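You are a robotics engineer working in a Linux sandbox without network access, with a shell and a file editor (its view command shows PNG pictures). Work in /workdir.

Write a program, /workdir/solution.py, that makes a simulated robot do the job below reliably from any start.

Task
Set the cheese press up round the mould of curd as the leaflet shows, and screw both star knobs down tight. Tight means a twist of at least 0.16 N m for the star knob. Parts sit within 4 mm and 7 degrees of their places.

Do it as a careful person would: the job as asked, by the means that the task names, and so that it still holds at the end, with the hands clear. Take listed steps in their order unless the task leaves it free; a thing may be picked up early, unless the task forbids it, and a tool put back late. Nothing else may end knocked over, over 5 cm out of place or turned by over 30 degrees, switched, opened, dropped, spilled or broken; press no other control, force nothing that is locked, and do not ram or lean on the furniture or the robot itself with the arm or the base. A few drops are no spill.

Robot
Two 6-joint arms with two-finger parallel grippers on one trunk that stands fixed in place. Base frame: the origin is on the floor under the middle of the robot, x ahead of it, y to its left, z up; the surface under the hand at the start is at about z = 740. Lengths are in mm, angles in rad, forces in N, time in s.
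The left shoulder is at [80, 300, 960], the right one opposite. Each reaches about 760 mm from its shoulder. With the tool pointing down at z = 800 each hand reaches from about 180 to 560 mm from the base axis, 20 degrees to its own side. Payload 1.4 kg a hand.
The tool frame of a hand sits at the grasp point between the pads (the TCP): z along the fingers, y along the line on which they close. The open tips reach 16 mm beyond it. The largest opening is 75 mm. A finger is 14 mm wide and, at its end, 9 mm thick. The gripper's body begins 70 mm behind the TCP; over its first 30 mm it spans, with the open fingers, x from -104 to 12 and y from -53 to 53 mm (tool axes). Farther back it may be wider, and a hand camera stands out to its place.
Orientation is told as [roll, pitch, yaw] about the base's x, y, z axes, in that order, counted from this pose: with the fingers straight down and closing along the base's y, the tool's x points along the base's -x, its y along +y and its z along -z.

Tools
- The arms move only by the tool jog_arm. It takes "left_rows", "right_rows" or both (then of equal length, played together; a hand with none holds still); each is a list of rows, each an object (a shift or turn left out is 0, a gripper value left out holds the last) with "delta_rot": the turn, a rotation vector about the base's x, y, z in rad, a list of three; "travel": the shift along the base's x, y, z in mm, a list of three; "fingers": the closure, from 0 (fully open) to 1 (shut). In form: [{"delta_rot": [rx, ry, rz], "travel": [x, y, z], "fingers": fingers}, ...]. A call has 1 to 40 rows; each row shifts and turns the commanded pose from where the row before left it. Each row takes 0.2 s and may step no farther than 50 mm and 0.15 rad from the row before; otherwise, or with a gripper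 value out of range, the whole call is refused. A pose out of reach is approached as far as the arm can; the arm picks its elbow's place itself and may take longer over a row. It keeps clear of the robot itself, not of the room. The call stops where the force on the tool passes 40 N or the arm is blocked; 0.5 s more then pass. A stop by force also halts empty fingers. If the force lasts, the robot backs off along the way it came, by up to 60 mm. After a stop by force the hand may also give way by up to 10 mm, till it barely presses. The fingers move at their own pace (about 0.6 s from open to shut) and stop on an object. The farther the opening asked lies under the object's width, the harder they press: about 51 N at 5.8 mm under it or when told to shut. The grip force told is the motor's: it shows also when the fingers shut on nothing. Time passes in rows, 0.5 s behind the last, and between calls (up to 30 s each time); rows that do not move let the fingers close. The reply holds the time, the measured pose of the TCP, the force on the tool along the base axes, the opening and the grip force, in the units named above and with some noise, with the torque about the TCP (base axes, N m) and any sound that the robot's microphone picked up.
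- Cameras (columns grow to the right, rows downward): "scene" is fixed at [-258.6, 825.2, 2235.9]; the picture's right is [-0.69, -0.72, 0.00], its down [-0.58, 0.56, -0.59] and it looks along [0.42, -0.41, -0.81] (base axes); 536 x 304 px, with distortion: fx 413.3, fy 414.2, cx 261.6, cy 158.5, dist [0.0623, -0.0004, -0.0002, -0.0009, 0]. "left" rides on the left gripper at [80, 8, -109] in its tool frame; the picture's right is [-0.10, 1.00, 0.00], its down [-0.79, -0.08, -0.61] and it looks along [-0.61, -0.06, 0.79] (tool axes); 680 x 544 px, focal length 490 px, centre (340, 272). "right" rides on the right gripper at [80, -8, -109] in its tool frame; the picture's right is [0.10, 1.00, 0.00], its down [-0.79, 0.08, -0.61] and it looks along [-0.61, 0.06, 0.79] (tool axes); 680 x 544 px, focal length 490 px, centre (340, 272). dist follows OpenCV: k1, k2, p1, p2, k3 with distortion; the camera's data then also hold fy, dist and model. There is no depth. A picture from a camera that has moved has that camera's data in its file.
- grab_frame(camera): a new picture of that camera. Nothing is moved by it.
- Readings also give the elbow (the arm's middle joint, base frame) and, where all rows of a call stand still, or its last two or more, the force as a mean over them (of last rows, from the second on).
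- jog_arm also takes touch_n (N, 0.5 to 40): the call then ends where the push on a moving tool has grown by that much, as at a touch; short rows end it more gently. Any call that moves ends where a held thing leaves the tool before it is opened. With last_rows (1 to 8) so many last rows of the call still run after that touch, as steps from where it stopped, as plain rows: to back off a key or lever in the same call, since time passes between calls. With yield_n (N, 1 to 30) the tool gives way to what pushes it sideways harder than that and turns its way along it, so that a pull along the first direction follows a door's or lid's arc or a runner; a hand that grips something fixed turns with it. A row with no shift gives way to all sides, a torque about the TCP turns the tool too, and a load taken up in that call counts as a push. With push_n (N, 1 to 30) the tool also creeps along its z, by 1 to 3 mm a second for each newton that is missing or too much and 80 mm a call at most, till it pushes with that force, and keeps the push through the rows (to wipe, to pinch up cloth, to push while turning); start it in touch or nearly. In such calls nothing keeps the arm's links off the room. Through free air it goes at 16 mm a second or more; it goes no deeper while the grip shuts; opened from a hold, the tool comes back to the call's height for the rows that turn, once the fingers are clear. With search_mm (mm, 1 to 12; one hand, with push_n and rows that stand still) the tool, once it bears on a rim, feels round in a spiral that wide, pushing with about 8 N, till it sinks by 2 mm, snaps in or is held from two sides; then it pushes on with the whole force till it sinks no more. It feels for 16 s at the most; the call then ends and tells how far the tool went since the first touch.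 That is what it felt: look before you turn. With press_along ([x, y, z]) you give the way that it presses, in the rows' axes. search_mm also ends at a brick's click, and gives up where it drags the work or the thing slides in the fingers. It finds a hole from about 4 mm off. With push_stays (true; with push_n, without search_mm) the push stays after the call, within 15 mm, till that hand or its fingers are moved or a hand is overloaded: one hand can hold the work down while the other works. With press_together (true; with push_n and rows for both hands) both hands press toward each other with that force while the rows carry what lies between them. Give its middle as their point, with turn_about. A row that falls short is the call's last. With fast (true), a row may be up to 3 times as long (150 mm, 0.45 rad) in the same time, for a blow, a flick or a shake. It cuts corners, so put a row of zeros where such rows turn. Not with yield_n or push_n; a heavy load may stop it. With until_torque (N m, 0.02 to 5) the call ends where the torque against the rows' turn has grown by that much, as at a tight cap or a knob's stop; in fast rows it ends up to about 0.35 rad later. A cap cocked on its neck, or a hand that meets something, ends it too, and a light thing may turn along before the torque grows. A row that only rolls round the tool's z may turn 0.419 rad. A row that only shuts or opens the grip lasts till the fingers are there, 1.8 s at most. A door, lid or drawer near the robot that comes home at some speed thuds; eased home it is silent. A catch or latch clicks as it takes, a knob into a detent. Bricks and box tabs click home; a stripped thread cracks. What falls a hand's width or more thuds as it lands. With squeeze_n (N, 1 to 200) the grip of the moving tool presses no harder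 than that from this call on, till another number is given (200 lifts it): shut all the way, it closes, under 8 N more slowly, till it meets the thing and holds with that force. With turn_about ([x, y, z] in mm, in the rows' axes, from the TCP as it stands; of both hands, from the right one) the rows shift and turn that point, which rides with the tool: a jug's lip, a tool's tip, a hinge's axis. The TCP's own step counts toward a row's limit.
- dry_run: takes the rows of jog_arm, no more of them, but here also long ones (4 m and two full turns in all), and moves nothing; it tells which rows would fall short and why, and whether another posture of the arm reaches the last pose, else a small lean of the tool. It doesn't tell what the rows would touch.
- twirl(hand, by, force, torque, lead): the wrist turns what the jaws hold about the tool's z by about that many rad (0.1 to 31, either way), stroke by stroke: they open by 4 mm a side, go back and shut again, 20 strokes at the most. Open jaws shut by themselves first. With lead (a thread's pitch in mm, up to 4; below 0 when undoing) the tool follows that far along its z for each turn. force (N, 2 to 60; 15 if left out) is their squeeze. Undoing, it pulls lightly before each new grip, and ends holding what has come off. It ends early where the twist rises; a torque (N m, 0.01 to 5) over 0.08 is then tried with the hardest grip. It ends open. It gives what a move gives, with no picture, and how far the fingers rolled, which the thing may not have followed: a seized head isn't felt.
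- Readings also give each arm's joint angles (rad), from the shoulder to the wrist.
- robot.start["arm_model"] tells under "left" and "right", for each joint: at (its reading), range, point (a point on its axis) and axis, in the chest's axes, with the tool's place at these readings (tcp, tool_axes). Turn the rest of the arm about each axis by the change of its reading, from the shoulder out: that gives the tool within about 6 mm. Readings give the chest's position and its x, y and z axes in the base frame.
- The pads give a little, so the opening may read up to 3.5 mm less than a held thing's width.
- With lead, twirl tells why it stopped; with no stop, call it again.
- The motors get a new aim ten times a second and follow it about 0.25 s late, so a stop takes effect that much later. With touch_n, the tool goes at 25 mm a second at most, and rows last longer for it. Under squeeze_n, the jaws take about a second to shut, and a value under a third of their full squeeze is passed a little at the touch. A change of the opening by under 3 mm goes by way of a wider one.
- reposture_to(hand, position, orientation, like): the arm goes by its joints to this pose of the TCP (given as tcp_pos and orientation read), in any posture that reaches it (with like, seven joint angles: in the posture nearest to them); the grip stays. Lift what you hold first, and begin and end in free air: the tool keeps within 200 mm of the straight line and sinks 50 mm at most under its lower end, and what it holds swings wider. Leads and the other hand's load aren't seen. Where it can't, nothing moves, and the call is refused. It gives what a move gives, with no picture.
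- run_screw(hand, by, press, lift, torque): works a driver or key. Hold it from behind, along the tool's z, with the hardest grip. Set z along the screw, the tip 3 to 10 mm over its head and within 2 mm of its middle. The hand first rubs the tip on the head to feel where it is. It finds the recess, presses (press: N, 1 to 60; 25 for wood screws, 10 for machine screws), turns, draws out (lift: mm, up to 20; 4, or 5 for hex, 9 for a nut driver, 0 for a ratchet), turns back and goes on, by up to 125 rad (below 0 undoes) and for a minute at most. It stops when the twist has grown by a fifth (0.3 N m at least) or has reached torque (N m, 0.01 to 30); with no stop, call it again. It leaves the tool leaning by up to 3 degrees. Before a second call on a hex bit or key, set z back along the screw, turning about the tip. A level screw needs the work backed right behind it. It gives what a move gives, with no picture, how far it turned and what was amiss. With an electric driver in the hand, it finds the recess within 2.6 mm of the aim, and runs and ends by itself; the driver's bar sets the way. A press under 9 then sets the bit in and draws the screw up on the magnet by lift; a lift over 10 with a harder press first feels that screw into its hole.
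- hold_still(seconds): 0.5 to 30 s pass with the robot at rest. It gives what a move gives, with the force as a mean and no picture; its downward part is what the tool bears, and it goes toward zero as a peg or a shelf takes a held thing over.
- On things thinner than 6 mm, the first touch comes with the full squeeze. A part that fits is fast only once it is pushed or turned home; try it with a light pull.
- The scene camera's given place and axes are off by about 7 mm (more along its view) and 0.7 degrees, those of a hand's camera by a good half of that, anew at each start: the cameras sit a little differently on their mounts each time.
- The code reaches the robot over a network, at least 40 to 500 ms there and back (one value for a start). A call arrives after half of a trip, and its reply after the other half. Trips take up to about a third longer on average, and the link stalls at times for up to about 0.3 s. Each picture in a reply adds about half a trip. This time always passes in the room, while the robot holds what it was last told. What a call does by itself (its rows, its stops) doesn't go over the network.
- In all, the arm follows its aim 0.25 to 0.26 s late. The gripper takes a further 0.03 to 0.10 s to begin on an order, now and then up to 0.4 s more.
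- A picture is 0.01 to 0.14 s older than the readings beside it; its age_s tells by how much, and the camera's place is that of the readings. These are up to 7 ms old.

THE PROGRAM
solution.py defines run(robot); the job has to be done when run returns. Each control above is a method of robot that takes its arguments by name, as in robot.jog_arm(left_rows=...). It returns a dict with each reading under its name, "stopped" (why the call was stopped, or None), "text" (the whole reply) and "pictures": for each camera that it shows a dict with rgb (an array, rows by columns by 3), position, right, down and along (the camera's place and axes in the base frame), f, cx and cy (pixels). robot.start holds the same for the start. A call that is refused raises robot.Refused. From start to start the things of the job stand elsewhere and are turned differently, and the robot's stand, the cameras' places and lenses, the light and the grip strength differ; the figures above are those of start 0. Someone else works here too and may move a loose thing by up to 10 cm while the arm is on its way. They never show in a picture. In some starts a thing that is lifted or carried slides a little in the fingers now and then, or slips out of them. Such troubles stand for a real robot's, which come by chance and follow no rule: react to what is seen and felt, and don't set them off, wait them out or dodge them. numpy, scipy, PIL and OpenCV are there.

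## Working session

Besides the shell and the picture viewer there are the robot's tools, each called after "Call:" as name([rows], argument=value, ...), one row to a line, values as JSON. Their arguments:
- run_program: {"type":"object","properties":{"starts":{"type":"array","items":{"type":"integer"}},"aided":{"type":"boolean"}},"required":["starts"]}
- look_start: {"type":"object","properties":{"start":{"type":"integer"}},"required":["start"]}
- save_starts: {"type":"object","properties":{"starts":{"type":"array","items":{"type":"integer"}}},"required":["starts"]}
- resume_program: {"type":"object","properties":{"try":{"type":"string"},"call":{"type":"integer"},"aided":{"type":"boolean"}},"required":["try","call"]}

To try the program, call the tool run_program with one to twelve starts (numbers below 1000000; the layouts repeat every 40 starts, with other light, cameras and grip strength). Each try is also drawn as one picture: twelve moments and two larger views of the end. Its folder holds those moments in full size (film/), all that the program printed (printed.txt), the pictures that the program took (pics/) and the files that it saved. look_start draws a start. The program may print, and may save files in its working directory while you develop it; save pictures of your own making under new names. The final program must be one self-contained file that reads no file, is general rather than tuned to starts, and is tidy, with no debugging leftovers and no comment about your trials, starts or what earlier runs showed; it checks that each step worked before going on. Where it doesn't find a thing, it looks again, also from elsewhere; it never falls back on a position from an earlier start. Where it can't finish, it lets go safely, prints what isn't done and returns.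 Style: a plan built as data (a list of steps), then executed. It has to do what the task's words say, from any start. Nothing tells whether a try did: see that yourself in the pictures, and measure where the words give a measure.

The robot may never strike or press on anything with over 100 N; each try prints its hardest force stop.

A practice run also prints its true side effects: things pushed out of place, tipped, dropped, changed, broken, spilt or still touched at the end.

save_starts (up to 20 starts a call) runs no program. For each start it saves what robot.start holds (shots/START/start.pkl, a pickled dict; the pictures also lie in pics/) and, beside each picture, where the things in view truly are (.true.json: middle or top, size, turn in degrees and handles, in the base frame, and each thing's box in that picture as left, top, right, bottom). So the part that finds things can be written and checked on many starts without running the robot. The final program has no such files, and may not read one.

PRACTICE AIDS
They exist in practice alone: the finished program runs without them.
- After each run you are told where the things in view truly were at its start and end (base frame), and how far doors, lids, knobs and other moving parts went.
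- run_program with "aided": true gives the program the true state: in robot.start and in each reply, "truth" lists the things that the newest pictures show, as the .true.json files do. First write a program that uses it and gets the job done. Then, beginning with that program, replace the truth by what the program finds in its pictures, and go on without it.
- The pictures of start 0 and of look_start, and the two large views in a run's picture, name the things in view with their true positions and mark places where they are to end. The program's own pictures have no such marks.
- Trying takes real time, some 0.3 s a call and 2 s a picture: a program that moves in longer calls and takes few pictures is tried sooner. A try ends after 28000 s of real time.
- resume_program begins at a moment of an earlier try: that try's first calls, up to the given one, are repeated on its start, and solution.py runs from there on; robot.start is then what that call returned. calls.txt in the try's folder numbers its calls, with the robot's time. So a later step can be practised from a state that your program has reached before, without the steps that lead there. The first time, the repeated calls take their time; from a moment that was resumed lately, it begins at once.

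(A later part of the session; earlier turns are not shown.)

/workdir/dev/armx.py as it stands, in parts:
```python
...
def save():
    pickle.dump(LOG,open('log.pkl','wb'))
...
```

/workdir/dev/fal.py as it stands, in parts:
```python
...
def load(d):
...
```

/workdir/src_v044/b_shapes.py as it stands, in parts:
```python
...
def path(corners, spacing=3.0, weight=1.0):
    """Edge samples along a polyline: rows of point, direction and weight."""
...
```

```bash
cd /workdir && sed -n 1410,1540p solution.py; sed -n 1760,2039p solution.py
```

```text
class Hand:
    """An arm with its gripper and camera. Its poses are those that the tool truly has."""

    def __init__(self, robot, side, room):
        self.robot, self.side, self.room = robot, side, room
        self.note(robot.start)
        self.model = ArmModel(side)
        self.grey = table_grey(robot.start["pictures"][side]["rgb"])
        self.load = self.held = None  # the thing in the grip, and its pose in the tool's frame
        self.grip = None  # the tool's pose on that thing, as it was planned
        self.rest = Pose(np.array([330, 390 * SIDES[side], 1010.0]), tool_axes(0, 20 * DEG))

    def note(self, reply):
        axes = Rotation.from_euler("xyz", reply[self.side + "_orientation"]).as_matrix() @ FINGERS_DOWN
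        self.reading = Pose(np.array(reply[self.side + "_tcp_pos"], float), axes)
        self.joints, self.opening = joints_for(self.side, self.reading), reply[self.side + "_gripper_width"]

    @property
    def pose(self):
        return self.model.true_tool(self.joints)

    def view_of(self, picture):
        return View(picture, self.model, self.joints, self.opening, self.grey)

    def look(self):
        return self.view_of(self.robot.grab_frame(camera=self.side)["pictures"][self.side])

    def jog(self, rows, **options):
        """Plays rows; returns why they were stopped, if they were."""
        for first in range(0, len(rows), 40):
            try:
                reply = self.robot.jog_arm(**{self.side + "_rows": rows[first:first + 40]}, **options)
            except self.robot.Refused as refusal:
                raise Trouble(f"a move of the {self.side} hand was refused: {refusal}") from refusal
            self.note(reply)
            if self.load and (self.opening < 0.4 * self.load.part.width or "left the tool" in (reply["stopped"] or "")):
                self.lose_load()
            if reply["stopped"] or "leant on" in reply["text"]:
                return reply["stopped"] or "the arm leant on something"
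        return None

    def lose_load(self):
        thing, self.load = self.load, None
        self.room.things.remove(thing)
        self.room.lost[thing.part] = (self.pose @ self.held).p
        self.open_to(just_open(thing.part))
        raise Trouble(f"the {thing.part.name} slipped out of the {self.side} hand")

    def rows(self, poses, since=None):
        """Rows through the poses. They count from where the tool is, which makes up for its lag, or from since."""
        aims = forward(self.side, self.model.joints(stacked([since or self.pose, *poses])))[0]
        return [{"travel": shift.tolist(), "delta_rot": rotvec(after @ before.T).tolist()}
                for shift, before, after in zip(np.diff(aims.p, axis=0), aims.R, aims.R[1:])]

    def push(self, *corners, step=30, **options):
        """Moves through the corners; returns why it stopped early, if it did."""
        poses = [pose for a, b in zip([self.pose, *corners], corners) for pose in [*a.way_to(b, step, 0.11), b]]
        return self.jog(self.rows(poses), **options)

    def creep(self, goal, step=4, patience=14):
        """Moves gently up or down the vertical through goal, from which something may keep it; returns the miss.

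        The joints' friction lets the tool drift, so each step is aimed afresh. Once the tool has been held back by
        patience in all, it eases off.
        """
        strain, way = np.zeros(6), UP * np.sign(self.pose.p[2] - goal.p[2])
        while (self.pose.p - goal.p) @ way > 1.5:
            aim = goal.shifted(way * max((self.pose.p - goal.p) @ way - step, -1))
            if self.push(aim, step=4, touch_n=TOUCH):
                break
            strain, miss = strain + self.model.joints(aim) - self.joints, self.pose.p - goal.p
            if self.off(self.model.true_tool(self.joints + strain)) > patience:
                self.push(self.model.true_tool(self.joints - 0.7 * strain))
                return miss
        return self.pose.p - goal.p

    def sweep(self, arc, opening, pace=0.14, **options):
        """Sets the fingers and follows an arc from its first pose on; returns why it stopped early, if it did."""
        poses = [pose for a, b in zip(arc, arc[1:]) for pose in a.way_to(b, 30, pace)]
        return self.jog([{"fingers": 1 - opening / 75}, *self.rows(poses, arc[0]), {}], **options)

    def off(self, pose):
        return np.linalg.norm(pose.p - self.pose.p)

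    def at_height(self, z):
        return self.pose.shifted(UP * (z - self.pose.p[2]))

    def move(self, *corners, **options):
        """Moves through free air."""
        stopped = self.push(*corners, **options)
        for _ in range(2):
            if not stopped and self.off(corners[-1]) > 7:
                self.push(corners[-1], touch_n=TOUCH)
        if stopped or self.off(corners[-1]) > 12:
            raise Trouble(f"the {self.side} hand was stopped: {stopped or 'something is in its way'}")

    def settle(self, pose, within):
        for _ in range(2):
            if self.off(pose) > within:
                self.move(pose)

    def open_to(self, opening, **options):
        return self.jog([{"fingers": 1 - opening / 75}, {}], **options)

    def travel(self, goal, opening=None):
        """Takes the hand and its load to a pose by a way that touches nothing."""
        balls = hand_balls(self.side, self.opening)
        if self.load:
            balls = with_load(balls, self.load.part, self.held)
        corners = route(self.model, self.pose, goal, balls, self.room.obstacles(self.load) + [TABLE_TOP])
        if not corners:
            raise Trouble(f"the {self.side} hand has no clear way")
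        self.move(*corners, step=25 if self.load else 38)
        if opening and not self.load and abs(opening - self.opening) > 1:
            self.open_to(opening)

    def look_at(self, point, yaw, tilt, distance, roll=0.0, without=None):
        """A view of a point, as near as may be from the wished direction; None if the arm has none."""
        for tool in islice(viewpoints(self.model, self.room, point, yaw, tilt, distance, roll, without), 3):
            try:
                self.travel(tool, 75)
                return self.look()
            except Trouble:
                continue
        return None

    def park(self):
        if self.off(self.rest) > 30:
            self.travel(self.rest)



    def sight_placed(self, view, thing, guess):
        """Where a thing near a guessed pose on the press is, in the room and as the view has it; None if unseen."""
        part = thing.part
        shift = self.sight_assembly(view, [Body(part.shape, guess)])
        others = [Body(body.shape, shift @ body.pose) for body in self.room.in_sight(thing)]
        spread = [2.5, 2.5, 3, 0.03, 0.03, resting_spread(part, 2.5)[5]]
        match = match_part(view, part, all_ways_round(part, shift @ guess), spread, others)
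        return match and (shift.inverse() @ match.pose, match.pose)

    # ---- handling things

    def check_way(self, hand, view, tool):
        """Makes sure that nothing has been moved to where the open fingers are about to go."""
        poses, balls = [*hand.pose.way_to(tool, 10, 1), tool], hand_balls(hand.side, hand.opening)
        intruder = self.room.intruder(view, lambda body: clearance(hand.model, poses, balls, [body]).min() < 15)
        if intruder:
            self.room.things.append(intruder)
            raise Trouble(f"a {intruder.part.name} has come into the way")

    def take(self, hand, thing, option, lift):
        """Grips a thing and lifts it; tells whether it sits well in the fingers."""
        part, planned, tool, slant = thing.part, thing.pose, option.tool, 0.003 if thing.on_table else 0.025
        hand.travel(tool.shifted(option.way_out), wide_open(part))
        for reach in (7, 2.5):
            view = hand.look()
            match = match_part(view.between_fingers(), part, all_ways_round(part, thing.pose),
                               resting_spread(part, reach, slant), self.room.in_sight(thing))
            if match and np.linalg.norm(match.pose.p - thing.pose.p) < 2.3 * reach:
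                thing.pose, tool = match.pose, option.tool.shifted(match.pose.p - planned.p)
                if 0 < part.period <= np.pi:
                    tool = tool.swung(wrap(rotvec(match.pose.R @ planned.R.T)[2], part.period), match.pose.p)
            elif hand.off(tool) > 20:
                thing.doubt += 4
                raise Trouble(f"the {part.name} is not where it was")
            if hand.off(tool) > 20:
                self.check_way(hand, view, tool)
                hand.move(tool.shifted(0.7 * option.way_out), tool, step=10)
            else:
                hand.settle(tool, 1.6)
        hand.open_to(0, squeeze_n=200)
        if not 0.4 * part.width < hand.opening < part.width + 6:
            hand.open_to(wide_open(part))
            hand.move(option.tool.shifted(option.way_out))
            raise Trouble(f"the fingers missed the {part.name}")
        hand.load, hand.held, hand.grip = thing, hand.pose.inverse() @ thing.pose, planned.inverse() @ option.tool
        hand.held.p[1] = tool.local(thing.pose.p)[1]
        gripped = hand.held.local(PAD)
        hand.move(hand.pose.shifted(UP * lift), step=10)
        return self.sight_load(hand, hand.look().between_fingers()) and hand.held.local(PAD)[2] - gripped[2] < 7

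    def let_go(self, hand, way_out, height):
        thing, hand.load = hand.load, None
        pose = hand.pose @ hand.held
        thing.pose = upright(*pose.p[:2], height, heading(pose.R[:, 0]))
        hand.open_to(KNOB_OPEN if thing.part is KNOB else just_open(thing.part))
        hand.move(hand.pose.shifted(way_out), step=12)

    def option_for(self, hand, goal, rise):
        """The best way to leave the load at goal: as it now sits in the fingers, or else as it was to be gripped."""
        options = (best_option(hand.model, self.room, hand.load, goal, grip, rise + HOVER, False)
                   for grip in (hand.held.inverse(), hand.grip))
        return next(filter(None, options), None)

    def set_down(self, hand, spot, option):
        """Leaves the load at a spot where it stands freely."""
        hand.travel(tool_for(hand, option.tool, spot).shifted(UP * 16))
        self.sight_load(hand, hand.look().between_fingers())
        hand.creep(tool_for(hand, option.tool, spot), step=7, patience=26)
        self.let_go(hand, option.way_out, spot.p[2])

    def pull(self, hand, thing, option, shift):
        self.take(hand, thing, option, 0)
        hand.push(hand.pose.shifted(shift), step=8)
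        self.let_go(hand, option.way_out, TABLE)

    def shove(self, hand, thing, tool, shift):
        hand.open_to(0)
        hand.travel(tool.shifted(UP * BACK_OFF))
        hand.move(tool.shifted(UP * 10), step=15)
        hand.creep(tool)
        thing.pose, thing.doubt = thing.pose.shifted(shift), 10
        hand.push(tool.shifted(1.2 * shift), step=8, touch_n=TOUCH)
        hand.move(hand.pose.shifted(-0.1 * shift), hand.pose.shifted(UP * BACK_OFF - 0.1 * shift), step=12)

    def slide_into_reach(self, thing):
        """Slides a thing that no hand can carry: the mould toward the robot, the bar out of a tight spot."""
        planner, slide = {MOULD: (plan_pull, self.pull), BAR: (plan_shove, self.shove)}.get(thing.part, (None, None))
        plan = planner and thing.on_table and planner(self.models, self.room, thing)
        if not plan:
            thing.doubt += 3
            raise Trouble(f"no hand can bring the {thing.part.name} to its place")
        slide(self.use(plan[0]), thing, *plan[1:])

    def line_up(self, hand, near, goal, rise, aim):
        """Brings the load by sight down to just over its way in; returns the tool's pose for the load at goal."""
        across = unit(near.R[:, 1] * LEVEL)
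        goal = goal.shifted(aim[0] * np.cross(across, UP) + aim[1] * across)
        hand.travel(tool_for(hand, near, goal).shifted(UP * (rise + HOVER)))
        for look in range(4):
            view = hand.look().between_fingers()
            self.sight_load(hand, view)
            load = Body(hand.load.part.shape, view.tool @ hand.held)
            tool = tool_for(hand, near, self.sight_assembly(view, [load]) @ goal)
            entry = tool.shifted(UP * rise)
            off = hand.pose.p - entry.p
            if look and np.hypot(*off[:2]) < min(0.8 + off[2] / 4, 2.5) and lean(load.pose.R) < 1.5 * DEG:
                break
            if off[2] < 5 or np.hypot(*off[:2]) > 6:
                hand.move(hand.pose.shifted(UP * max(HOVER - off[2], 0)), entry.shifted(UP * HOVER))
            hand.creep(entry.shifted(UP * min(hand.pose.p[2] - entry.p[2] - 2, 6)), patience=30)
        return tool

    def lower(self, hand, tool, step):
        """Lowers a load that is lined up, a long way in two stages; tells whether it goes in."""
        if step.rise > 20:
            miss = hand.creep(tool.shifted(UP * (step.rise - 14)))
            self.sight_load(hand, hand.look().between_fingers())
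            if miss[2] > 6 or np.hypot(*miss[:2]) > 6 or lean((hand.pose @ hand.held).R) > 8 * DEG:
                return False
        home = tool.shifted(UP * RELEASE)
        miss = hand.creep(home) if step.entry < ROD_TOP else hand.creep(hand.at_height(home.p[2]), step=70)
        return RELEASE + miss[2] < step.play[1]

    def insert(self, hand, step, goal, option):
        """Lowers the load into its place and lets go of it."""
        for aim in AIMS:
            tool = self.line_up(hand, option.tool, goal, step.rise, aim)
            if self.lower(hand, tool, step):
                return self.let_go(hand, option.way_out, goal.p[2])
            hand.move(hand.at_height(tool.p[2] + step.rise + HOVER), step=10)
        raise Trouble(f"the {step.part.name} does not go in")

    def start_thread(self, hand, step, goal, option):
        """Sets a knob on its rod, gives it a first turn and lets go once a light pull shows that it has caught."""
        near = tool_for(hand, option.tool, goal)
        grip = upright(*goal.p, heading(near.R[:, 1]) - np.pi / 2).inverse() @ near
        yaws = turning_room(hand.model, self.room.obstacles(hand.load), goal.p, grip)
        if len(yaws) < 5:
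            raise Trouble(f"the {hand.side} hand has no room to turn the knob")
        yaws = yaws[max(len(yaws) // 2 - 5, 0):][:11]
        for aim in AIMS:
            tool = self.line_up(hand, upright(*goal.p, yaws[0]) @ grip, goal, step.rise, aim)
            if np.hypot(*hand.creep(tool.shifted(-UP * 7), patience=9)[:2]) < 5:
                start, axis = hand.pose, (hand.pose @ hand.held).p
                hand.sweep([start] + [start.swung(yaw - yaws[0], axis).shifted(-UP * 4) for yaw in yaws], 0)
                if hand.creep(hand.pose.shifted(UP * 20), step=20, patience=12)[2] < -15:
                    return self.let_go(hand, -hand.pose.R[:, 2] * 40, goal.p[2])
            hand.move(hand.at_height(tool.p[2] + step.rise + HOVER), step=10)
        raise Trouble("the knob does not catch the thread")

    def confirm(self, hand, thing, step, goal):
        """Looks whether a thing that was let go sits at goal, from other sides too if it does not seem to."""
        part, seen = thing.part, None
        guess = upright(*(goal.p + thing.pose.p) / 2, heading(thing.pose.R[:, 0]))
        facing = heading(goal.p - arm_base(hand.side))
        for swing, tilt in ((0, None), (0, 25), (30, 45), (-30, 10)):
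            view = (hand.look_at(goal.p + UP * part.height, facing + swing * DEG, tilt * DEG, 230, without=thing)
                    if tilt else hand.look().between_fingers())
            seen = (view and self.sight_placed(view, thing, guess)) or seen
            if seen:
                thing.pose, thing.doubt, off = seen[0], 1, seen[0].p - goal.p
                thing.fitted = all(np.less([np.hypot(*off[:2]), abs(off[2]), lean(thing.pose.R)], step.play))
                if thing.fitted:
                    return
        if seen:
            raise Trouble(f"the {part.name} does not sit right")
        self.room.things.remove(thing)
        self.room.lost[part] = goal.p
        raise Trouble(f"the {part.name} is not seen in its place")

    def bring(self, step):
        """Carries a part one stage on its way; tells whether it is in its place now."""
        goal, thing = self.room.press @ upright(*step.at, step.seat, step.yaw), self.find(step)
        in_press, rise = np.linalg.norm((thing.pose.p - goal.p)[:2]) < 20, step.rise + HOVER
        lift = max(goal.p[2] + rise - thing.pose.p[2], 10) if in_press else 27
        carry, end = plan_carry(self.models, self.room, thing, goal, lift, rise, self.tried)
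        if not carry:
            self.slide_into_reach(thing)
            return False
        hand = self.use(carry.side)
        self.tried.append(carry.manner)
        if not self.take(hand, thing, carry.take, lift):
            self.tried.pop()  # sliding comes by chance, so the same manner gets another go
            raise Trouble(f"the {step.part.name} has slid in the fingers")
        if end is not goal:
            self.set_down(hand, end, self.option_for(hand, end, 8) or carry.leave)
            return False
        option = self.option_for(hand, goal, step.rise) or carry.leave
        (self.start_thread if step.part is KNOB else self.insert)(hand, step, goal, option)
        self.confirm(hand, thing, step, goal)
        return True

    # ---- screwing

    def sight_knob(self, hand, knob):
        """Measures a knob's height on its rod; returns its place as this hand sees it, or None."""
        knob.fitted = False
        seen = self.sight_placed(hand.look().between_fingers(), knob, knob.pose)
        knob.fitted = True
        if seen:
            knob.pose = upright(*seen[0].p, heading(seen[0].R[:, 0]))
        return seen and seen[1].p

    def screw_down(self, step):
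        """Turns a knob stroke by stroke till it is down on its collar and twice withstands the full torque."""
        seat = self.room.press.world([*step.at, step.seat])
        knob = min((thing for thing in self.room.things if thing.part is KNOB and thing.fitted),
                   key=lambda thing: np.linalg.norm(thing.pose.p - seat))
        side, grip, yaws = plan_strokes(self.models, self.room, knob)
        if not yaws:
            raise Trouble("no hand has room to turn the knob")
        hand, stalls, advance = self.use(side), 0, step.pitch * (yaws[0] - yaws[-1]) / (2 * np.pi)
        hand.travel(upright(*knob.pose.p + UP * 20, yaws[0]) @ grip, KNOB_OPEN)
        place, stopped = knob.pose.p, None
        for stroke in range(int(24 / advance)):
            if stroke % 3 == 0 or stopped:
                seen = self.sight_knob(hand, knob)
                place = place if seen is None else seen
            left = knob.pose.p[2] - seat[2]
            if stalls >= 2 and left < 5:
                hand.move(hand.pose.shifted(UP * 22))
                return True
            arc = [upright(*place, yaw) @ grip for yaw in yaws]
            hand.settle(arc[0], 2.2)
            stopped = hand.sweep(arc, 0, 0.07 if left < 4.5 else 0.14, until_torque=step.torque, squeeze_n=30)
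            if stopped:
                turned_to = np.argmin([np.linalg.norm(pose.R - hand.pose.R) for pose in arc])
                arc = [*arc[:max(turned_to, 1)], hand.pose]
            else:
                place, knob.pose = place - UP * advance, knob.pose.shifted(-UP * min(advance, max(left, 0)))
            stalls = stalls + 1 if stopped and "torque" in stopped and len(arc) < 5 else 0
            hand.sweep(arc[::-1], KNOB_OPEN)
        raise Trouble("the knob does not come tight")

    # ---- the steps

    def put_back(self):
        """Sets whatever a hand still holds down where it lay, or on a free spot; tells whether both are empty."""
        for hand in self.hands.values():
            if hand.load:
                home = upright(*hand.load.pose.p[:2], yaw=heading(hand.load.pose.R[:, 0]))
                for spot in [home] * int(hand.load.on_table) + free_spots(self.room, hand.load):
                    option = hand.load and self.option_for(hand, spot, 4)
                    if option:
                        with suppress(Trouble):
                            self.set_down(hand, spot, option)
        return not any(hand.load for hand in self.hands.values())

    def do(self, step):
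        self.tried = []
        for _ in range(12):
            try:
                if self.put_back() and step.attempt(self):
                    return
            except Trouble as trouble:
                print(f"While trying to {step}: {trouble}.")
        raise Trouble(f"it was not possible to {step}")

    def stand_back(self):
        self.put_back()
        for hand in self.hands.values():
            with suppress(Trouble):
                if hand.load:
                    hand.creep(hand.at_height(TABLE), step=20, patience=26)
                    self.let_go(hand, UP * BACK_OFF, (hand.pose @ hand.held).p[2])
                hand.park()


def run(robot):
    job, done = Job(robot), 0
    try:
        job.get_bearings()
        job.survey()
        for step in PLAN:
            job.do(step)
            done += 1
    except Exception as trouble:  # whatever went wrong, the hands have to let go safely
        print(f"Giving up: {trouble}. Not done: {'; '.join(map(str, PLAN[done:]))}.")
    job.stand_back()
```

```bash
cd /workdir/runs/044_start368 && sed -n 300,370p calls.txt | tr '\n' ';'; echo; sed -n 445,511p calls.txt | tr '\n' ';'; echo; ls pics | grep png | tr '\n' ' '; cat pics/411_right.json; python - <<'E'
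from PIL import Image, ImageDraw
import glob,os
fs=sorted(glob.glob('pics/*_right.png'))
fs=[f for f in fs if int(os.path.basename(f).split('_')[0])>=340]
print(len(fs))
W,H=340,272
cols=6
rows=(len(fs)+cols-1)//cols
M=Image.new('RGB',(W*cols,H*rows))
for i,f in enumerate(fs):
    im=Image.open(f).convert('RGB').resize((W,H))
    ImageDraw.Draw(im).text((4,4),os.path.basename(f),fill=(255,0,0))
    M.paste(im,((i%cols)*W,(i//cols)*H))
M.save('/tmp/m368.png')
E
```

```text
300 573.8 s grab_frame;301 576.1 s jog_arm;302 577.6 s jog_arm;303 579.6 s jog_arm;304 579.9 s grab_frame;305 584.2 s jog_arm;306 586.4 s jog_arm;307 586.8 s grab_frame;308 592.1 s jog_arm;309 593.5 s jog_arm;310 593.9 s grab_frame;311 596.9 s jog_arm;312 597.2 s grab_frame;313 598.9 s jog_arm;314 600.4 s jog_arm;315 602.0 s jog_arm;316 602.3 s grab_frame;317 606.9 s jog_arm;318 607.2 s grab_frame;319 610.5 s jog_arm;320 610.8 s grab_frame;321 613.9 s jog_arm;322 615.3 s jog_arm;323 616.7 s jog_arm;324 618.1 s jog_arm;325 619.6 s jog_arm;326 621.0 s jog_arm;327 621.3 s grab_frame;328 623.5 s jog_arm;329 624.9 s jog_arm;330 626.9 s jog_arm;331 627.2 s grab_frame;332 630.8 s jog_arm;333 632.1 s jog_arm;334 633.5 s jog_arm;335 633.8 s grab_frame;336 638.9 s jog_arm;337 640.5 s jog_arm;338 643.0 s jog_arm;339 646.3 s jog_arm;340 646.6 s grab_frame;341 651.7 s jog_arm;342 653.1 s jog_arm;343 653.4 s grab_frame;344 657.2 s jog_arm;345 657.5 s grab_frame;346 659.2 s jog_arm;347 660.6 s jog_arm;348 662.1 s jog_arm;349 662.5 s grab_frame;350 670.1 s jog_arm;351 670.5 s grab_frame;352 673.2 s jog_arm;353 674.6 s jog_arm;354 675.8 s jog_arm;355 676.1 s grab_frame;356 679.0 s jog_arm;357 680.3 s jog_arm;358 681.7 s jog_arm;359 683.1 s jog_arm;360 684.3 s jog_arm;361 687.8 s jog_arm;362 689.8 s jog_arm;363 691.2 s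 jog_arm;364 692.5 s jog_arm;365 693.7 s jog_arm;366 697.1 s jog_arm;367 697.4 s grab_frame;368 700.3 s jog_arm;369 700.6 s grab_frame;370 703.6 s jog_arm;
445 939.7 s jog_arm;446 944.3 s jog_arm;447 945.5 s jog_arm;448 951.0 s jog_arm;449 953.2 s jog_arm;450 953.5 s grab_frame;451 956.6 s jog_arm;452 958.6 s jog_arm;453 960.2 s jog_arm;454 960.5 s grab_frame;455 963.5 s jog_arm;456 965.7 s jog_arm;457 967.4 s jog_arm;458 967.7 s grab_frame;459 970.8 s jog_arm;460 974.8 s jog_arm;461 980.4 s jog_arm;462 980.7 s grab_frame;463 983.7 s jog_arm;464 984.9 s jog_arm;465 989.9 s jog_arm;466 994.9 s jog_arm;467 996.1 s jog_arm;468 1001.1 s jog_arm;469 1006.6 s jog_arm;470 1007.8 s jog_arm;471 1009.0 s jog_arm;472 1014.0 s jog_arm;473 1018.6 s jog_arm;474 1019.0 s grab_frame;475 1025.7 s jog_arm;476 1030.3 s jog_arm;477 1035.3 s jog_arm;478 1040.2 s jog_arm;479 1045.4 s jog_arm;480 1050.5 s jog_arm;481 1050.8 s grab_frame;482 1054.0 s jog_arm;483 1059.0 s jog_arm;484 1064.4 s jog_arm;485 1072.6 s jog_arm;486 1077.7 s jog_arm;487 1085.9 s jog_arm;488 1091.0 s jog_arm;489 1091.2 s grab_frame;490 1094.6 s jog_arm;491 1102.8 s jog_arm;492 1107.8 s jog_arm;493 1116.0 s jog_arm;494 1121.5 s jog_arm;495 1122.8 s jog_arm;496 1124.0 s jog_arm;497 1132.2 s jog_arm;498 1136.8 s jog_arm;499 1137.1 s grab_frame;500 1140.2 s jog_arm;501 1148.9 s jog_arm;502 1153.9 s jog_arm;503 1158.5 s jog_arm;504 1160.5 s jog_arm;505 1160.9 s grab_frame;506 1163.8 s jog_arm;507 1165.7 s jog_arm;508 1167.3 s jog_arm;509 1167.6 s grab_frame;510 1170.9 s jog_arm;511 1175.6 s jog_arm;
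000_left.png 000_right.png 000_scene.png 006_left.png 009_left.png 011_left.png 014_left.png 016_left.png 020_right.png 023_right.png 025_right.png 028_right.png 031_right.png 034_right.png 037_right.png 039_right.png 042_right.png 045_right.png 049_left.png 051_left.png 054_left.png 056_left.png 059_left.png 061_left.png 065_left.png 067_left.png 073_left.png 076_left.png 080_left.png 089_left.png 094_left.png 097_left.png 100_left.png 108_left.png 112_left.png 114_left.png 125_left.png 129_left.png 132_left.png 134_left.png 139_left.png 143_left.png 146_left.png 152_left.png 158_left.png 161_left.png 164_left.png 166_left.png 168_left.png 170_left.png 173_left.png 177_left.png 179_left.png 181_left.png 184_left.png 187_left.png 194_left.png 203_left.png 206_left.png 210_left.png 212_left.png 217_left.png 220_left.png 228_left.png 230_left.png 236_left.png 239_left.png 241_left.png 248_left.png 253_left.png 256_left.png 260_left.png 262_left.png 266_left.png 268_left.png 270_left.png 278_left.png 282_left.png 285_right.png 289_right.png 291_right.png 295_right.png 297_right.png 301_right.png 308_right.png 313_right.png 316_right.png 321_left.png 323_left.png 328_left.png 331_left.png 334_left.png 341_left.png 345_left.png 348_right.png 351_right.png 354_right.png 358_right.png 360_right.png 362_right.png 369_right.png 373_right.png 378_right.png 383_right.png 386_right.png 388_right.png 392_right.png 395_right.png 399_right.png 411_right.png 413_right.png 426_right.png 429_right.png 432_right.png 434_right.png 437_right.png 440_right.png 442_right.png 454_right.png 458_left.png 467_left.png 476_left.png 485_left.png 493_left.png 500_left.png 504_left.png 508_left.png 512_right.png 525_right.png 533_right.png 541_right.png 552_right.png 558_right.png 563_right.png {"position":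 [470.1, -57.3, 990.5], "right": [-0.9734, 0.2255, -0.0402], "down": [-0.0412, 0.0003, 0.9992], "along": [0.2254, 0.9743, 0.0089], "f": 489.8, "cx": 340.0, "cy": 272.0, "age_s": 0.016}32
```

View /tmp/m368.png

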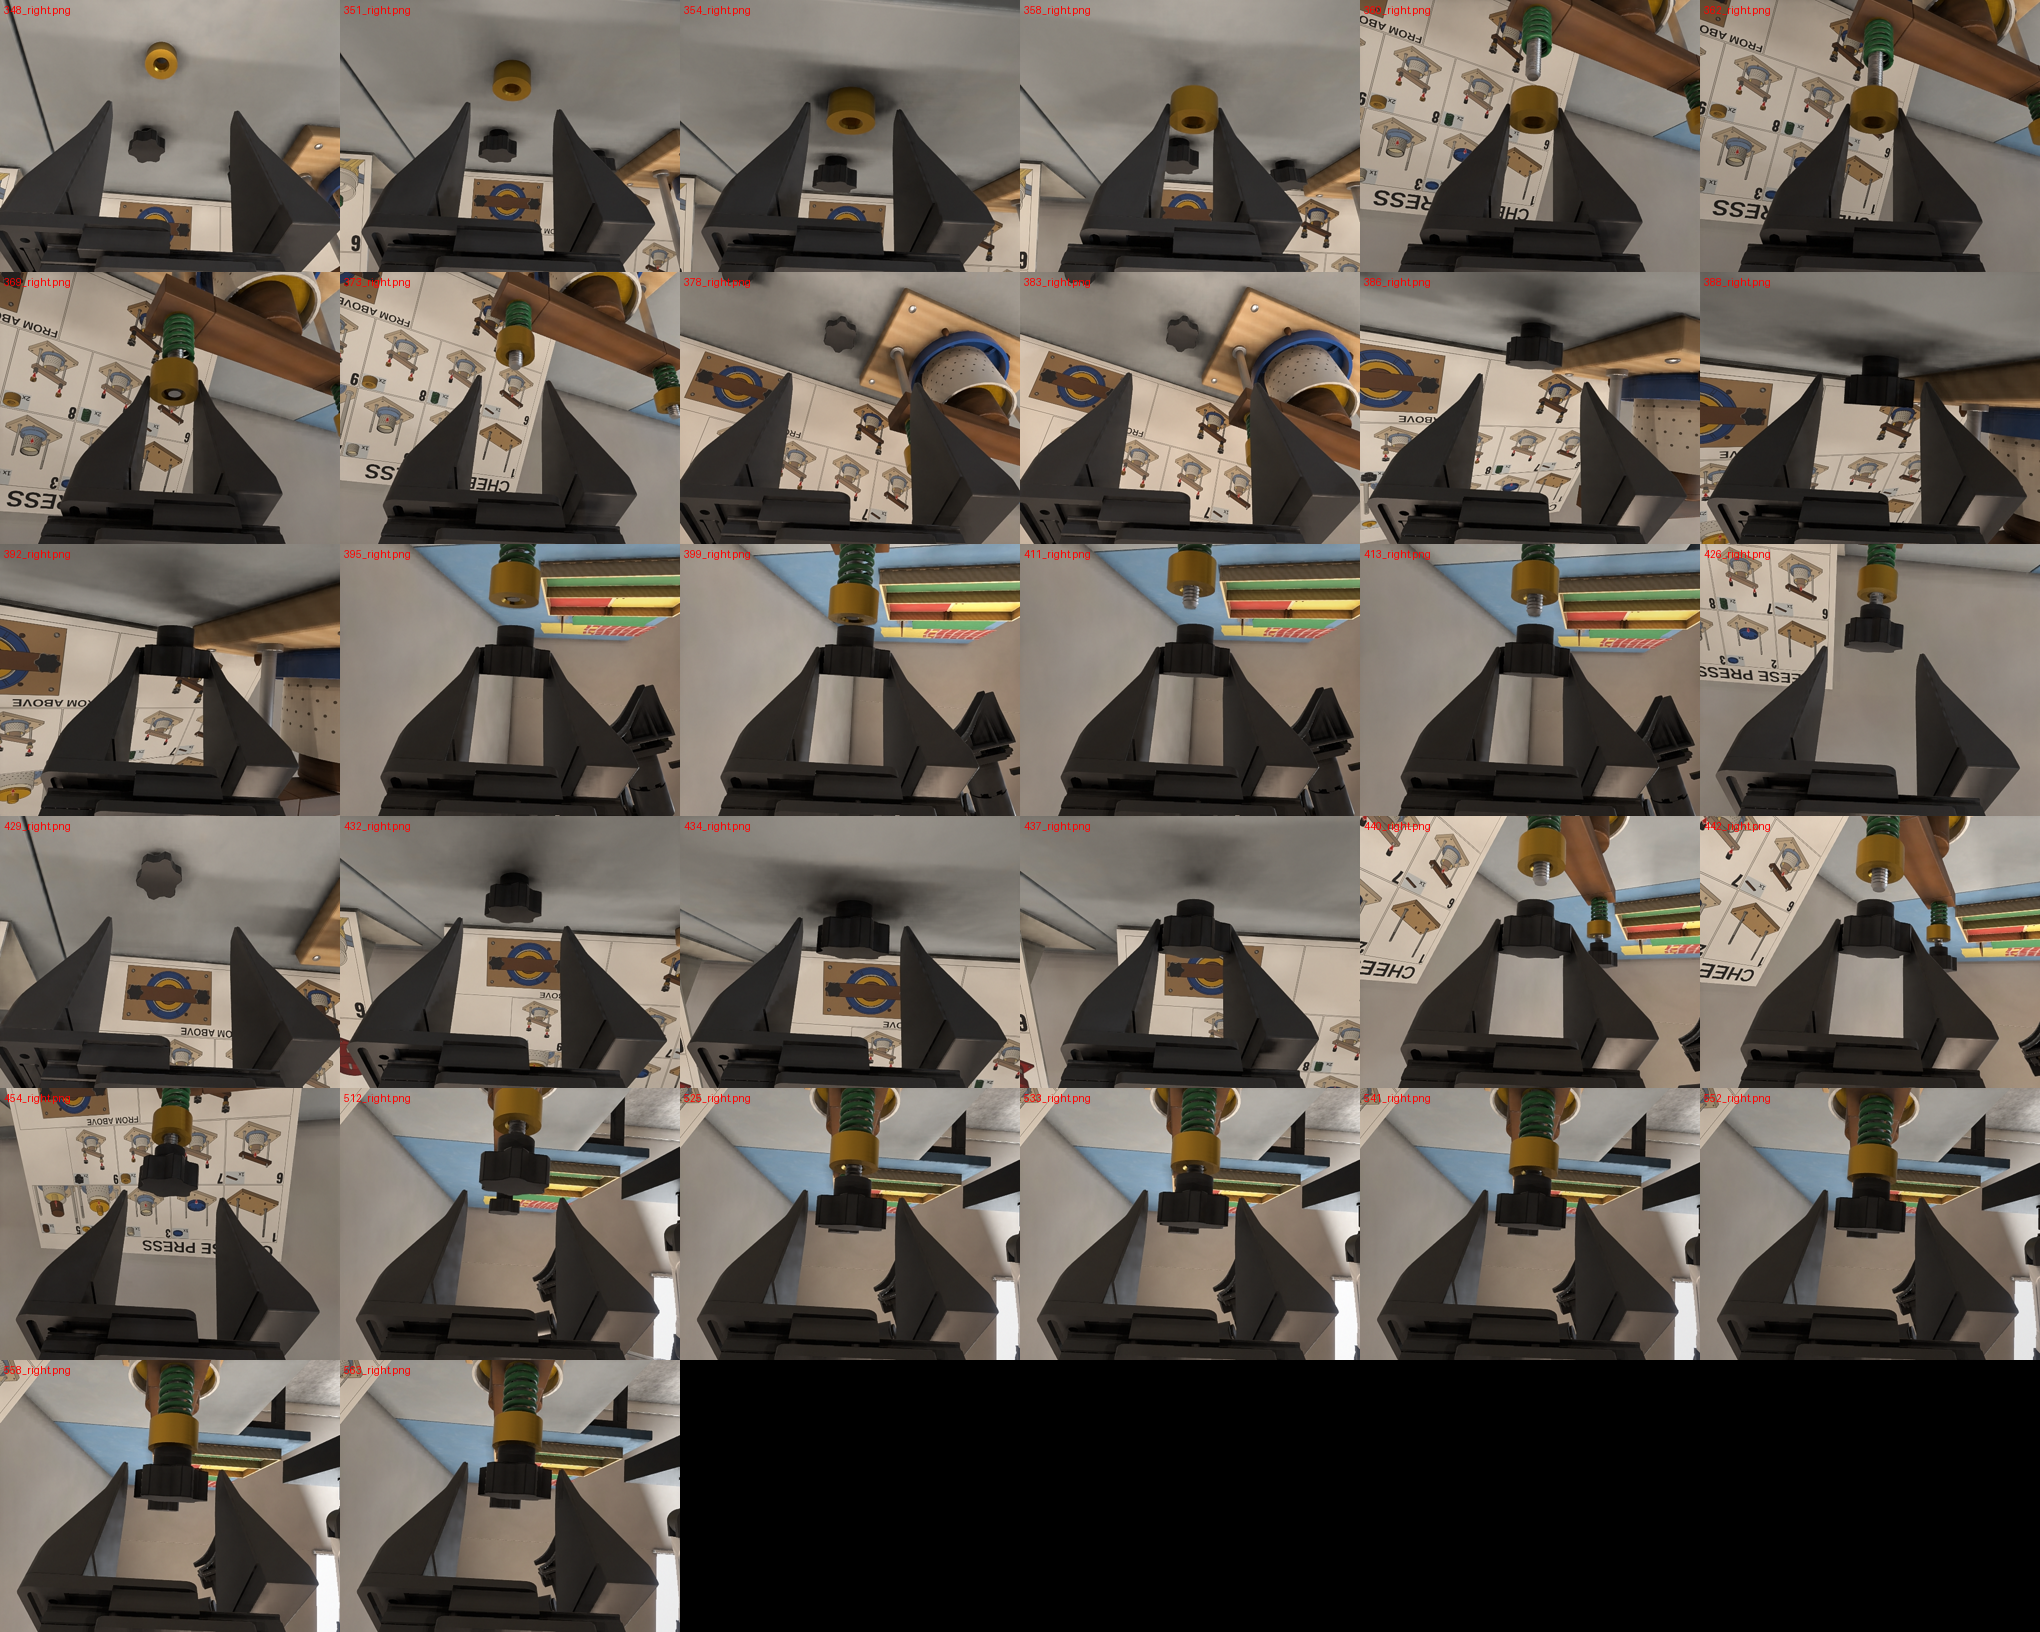

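View /workdir/runs/044_start368/film.png

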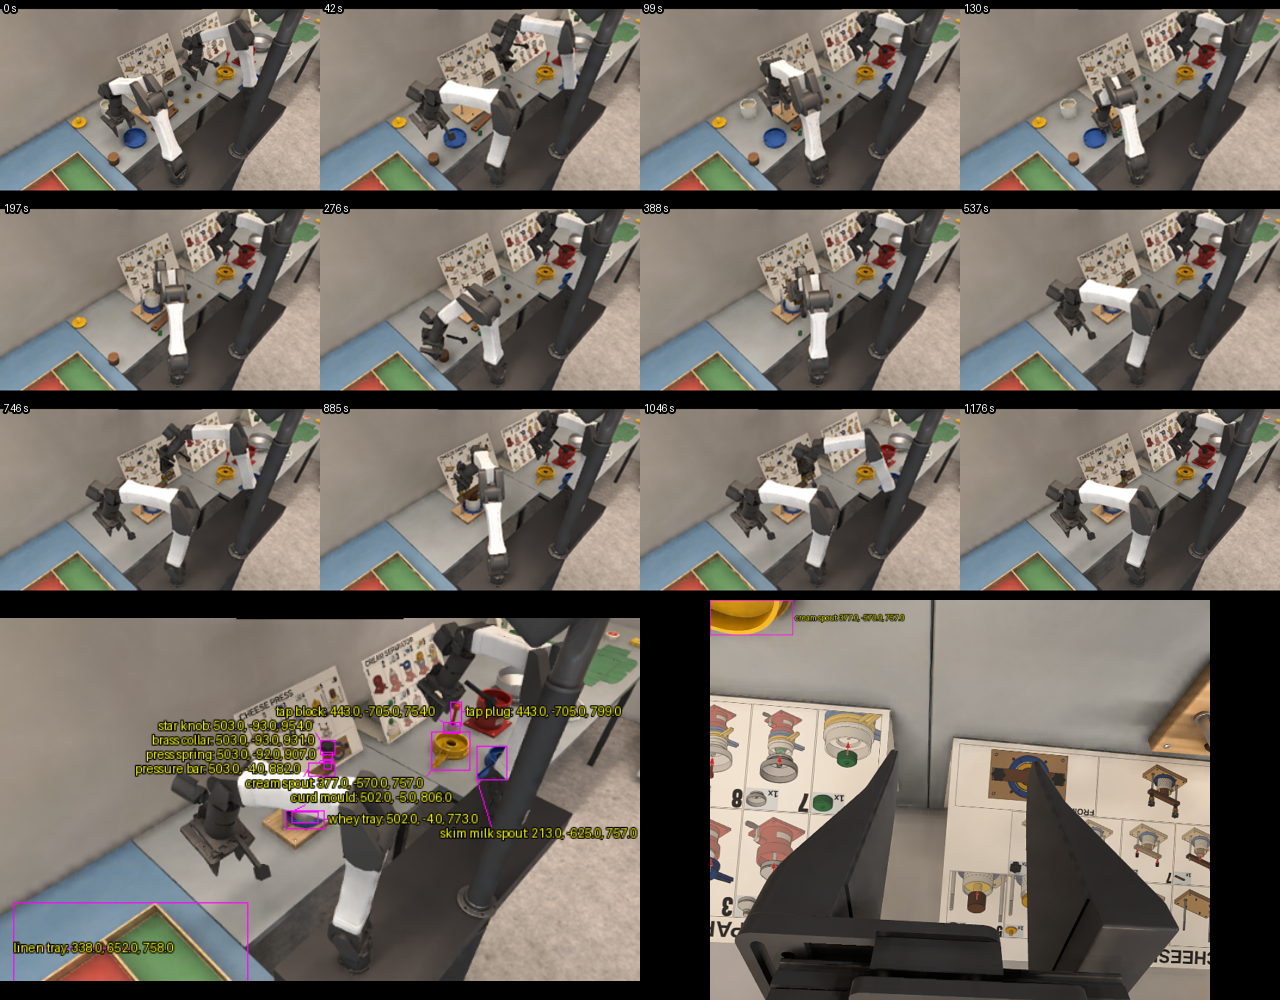

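```bash
cd /workdir/runs/044_start368 && python - <<'E'
from PIL import Image, ImageDraw
import json
fs=['334_left','341_left','345_left','373_right','378_right','383_right','395_right','399_right','411_right','426_right','500_left','508_left']
W,H=510,408
cols=4
M=Image.new('RGB',(W*cols,H*3))
for i,f in enumerate(fs):
    im=Image.open(f'pics/{f}.png').convert('RGB').resize((W,H))
    j=json.load(open(f'pics/{f}.json'))
    print(f,j['position'],j['along'])
    ImageDraw.Draw(im).text((4,4),f,fill=(255,0,0))
    M.paste(im,((i%cols)*W,(i//cols)*H))
M.save('/tmp/m368b.png')
E
```

```text
334_left [378.7, 134.4, 1019.3] [0.8901, -0.3702, -0.2656]
341_left [378.0, 133.9, 998.7] [0.8898, -0.376, -0.2588]
345_left [351.5, 143.3, 1023.5] [0.8876, -0.376, -0.2659]
373_right [377.8, -151.7, 1052.6] [0.8102, 0.3581, -0.4641]
378_right [375.3, -204.8, 1046.4] [0.6222, 0.2268, -0.7492]
383_right [372.1, -204.0, 1045.7] [0.6352, 0.2155, -0.7416]
395_right [473.3, -54.1, 993.0] [0.2204, 0.9753, 0.0169]
399_right [472.1, -54.5, 984.0] [0.2213, 0.9752, 0.0069]
411_right [470.1, -57.3, 990.5] [0.2254, 0.9743, 0.0089]
426_right [337.5, 75.2, 1013.1] [0.9968, 0.0348, -0.0712]
500_left [394.1, 6.2, 982.2] [0.8091, 0.5745, -0.1237]
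508_left [394.8, 6.4, 980.2] [0.8115, 0.5719, -0.1194]
```

View /tmp/m368b.png

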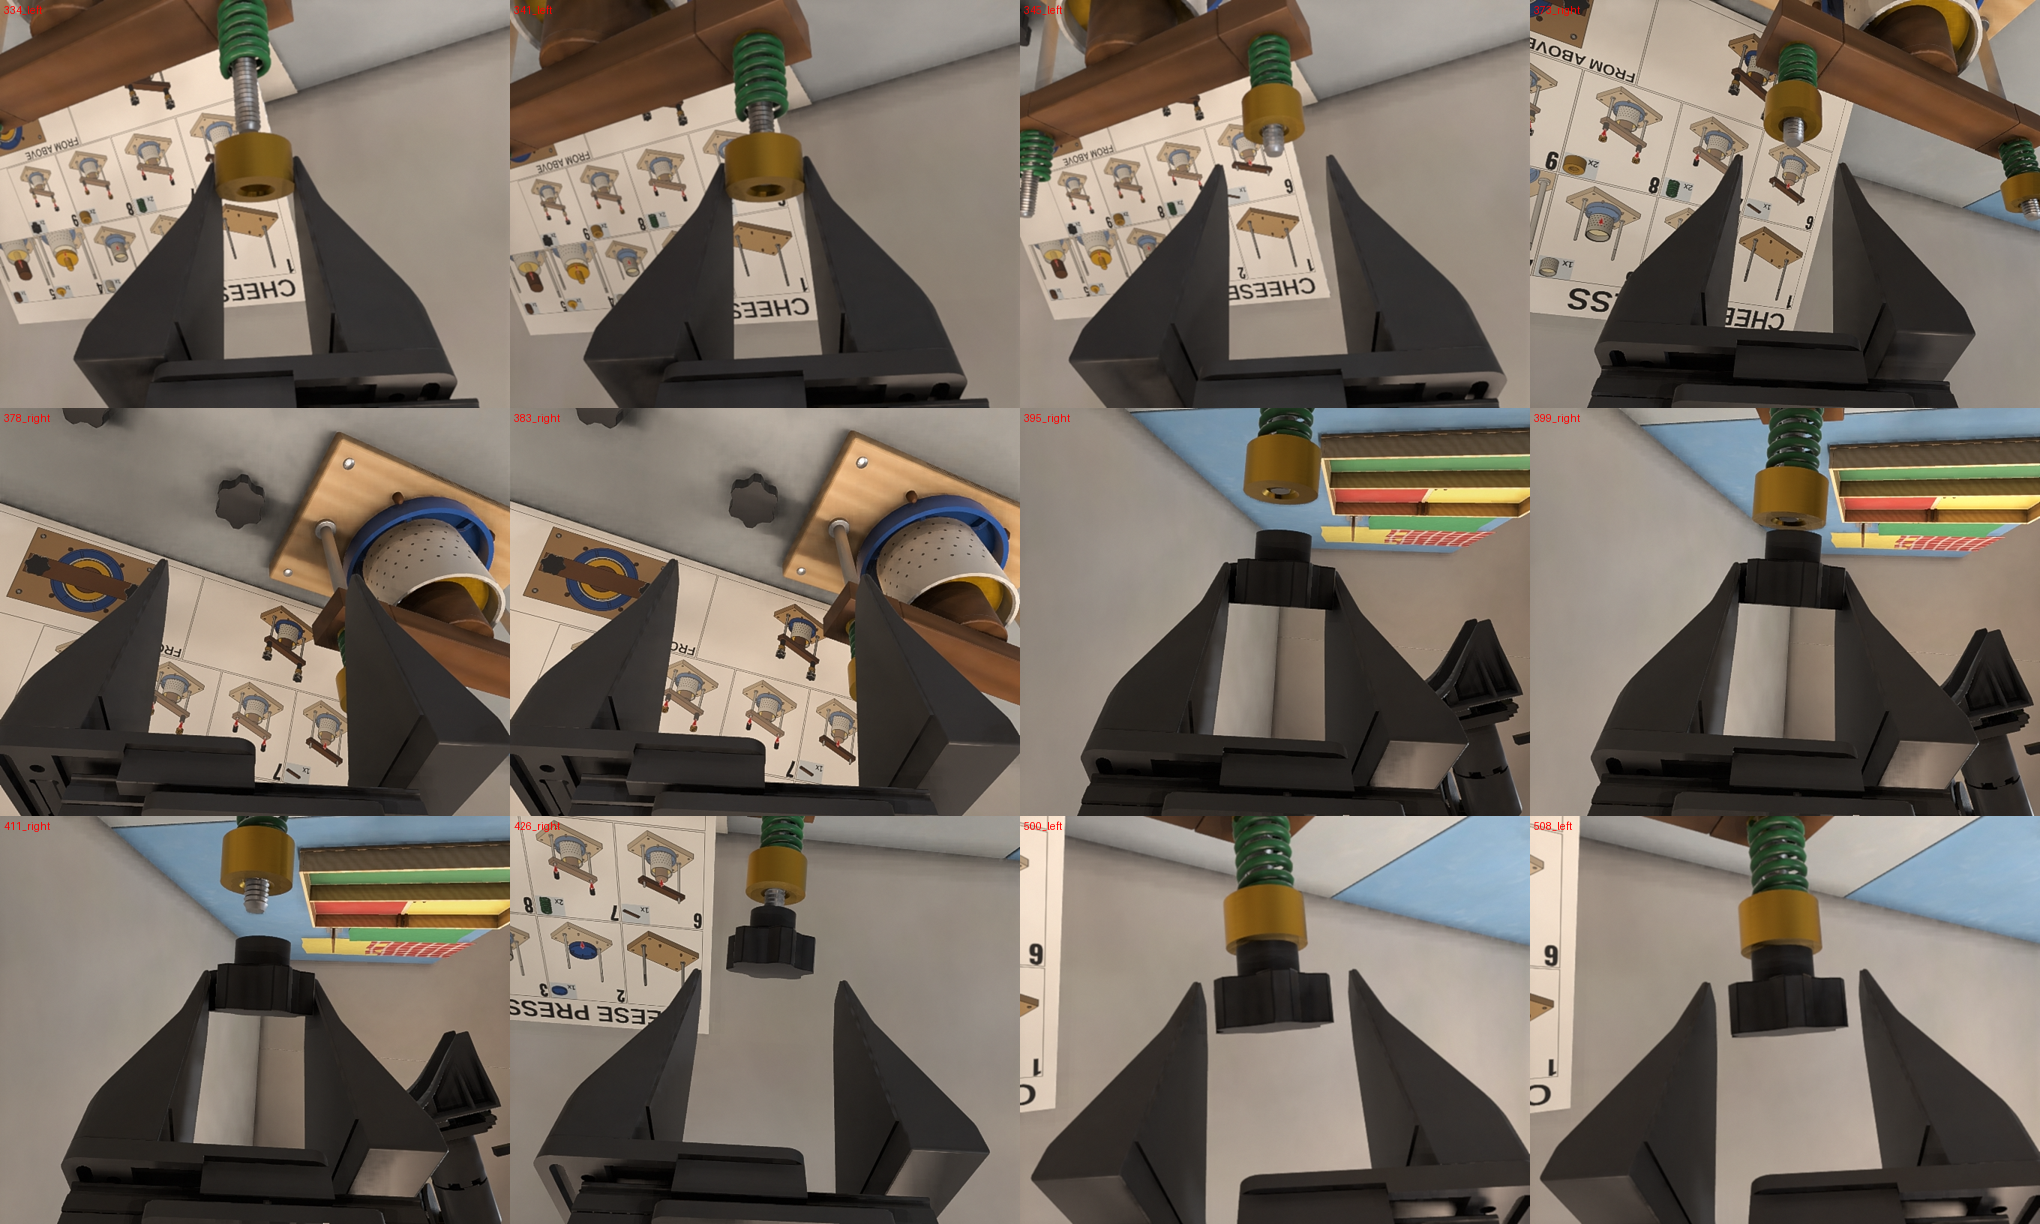

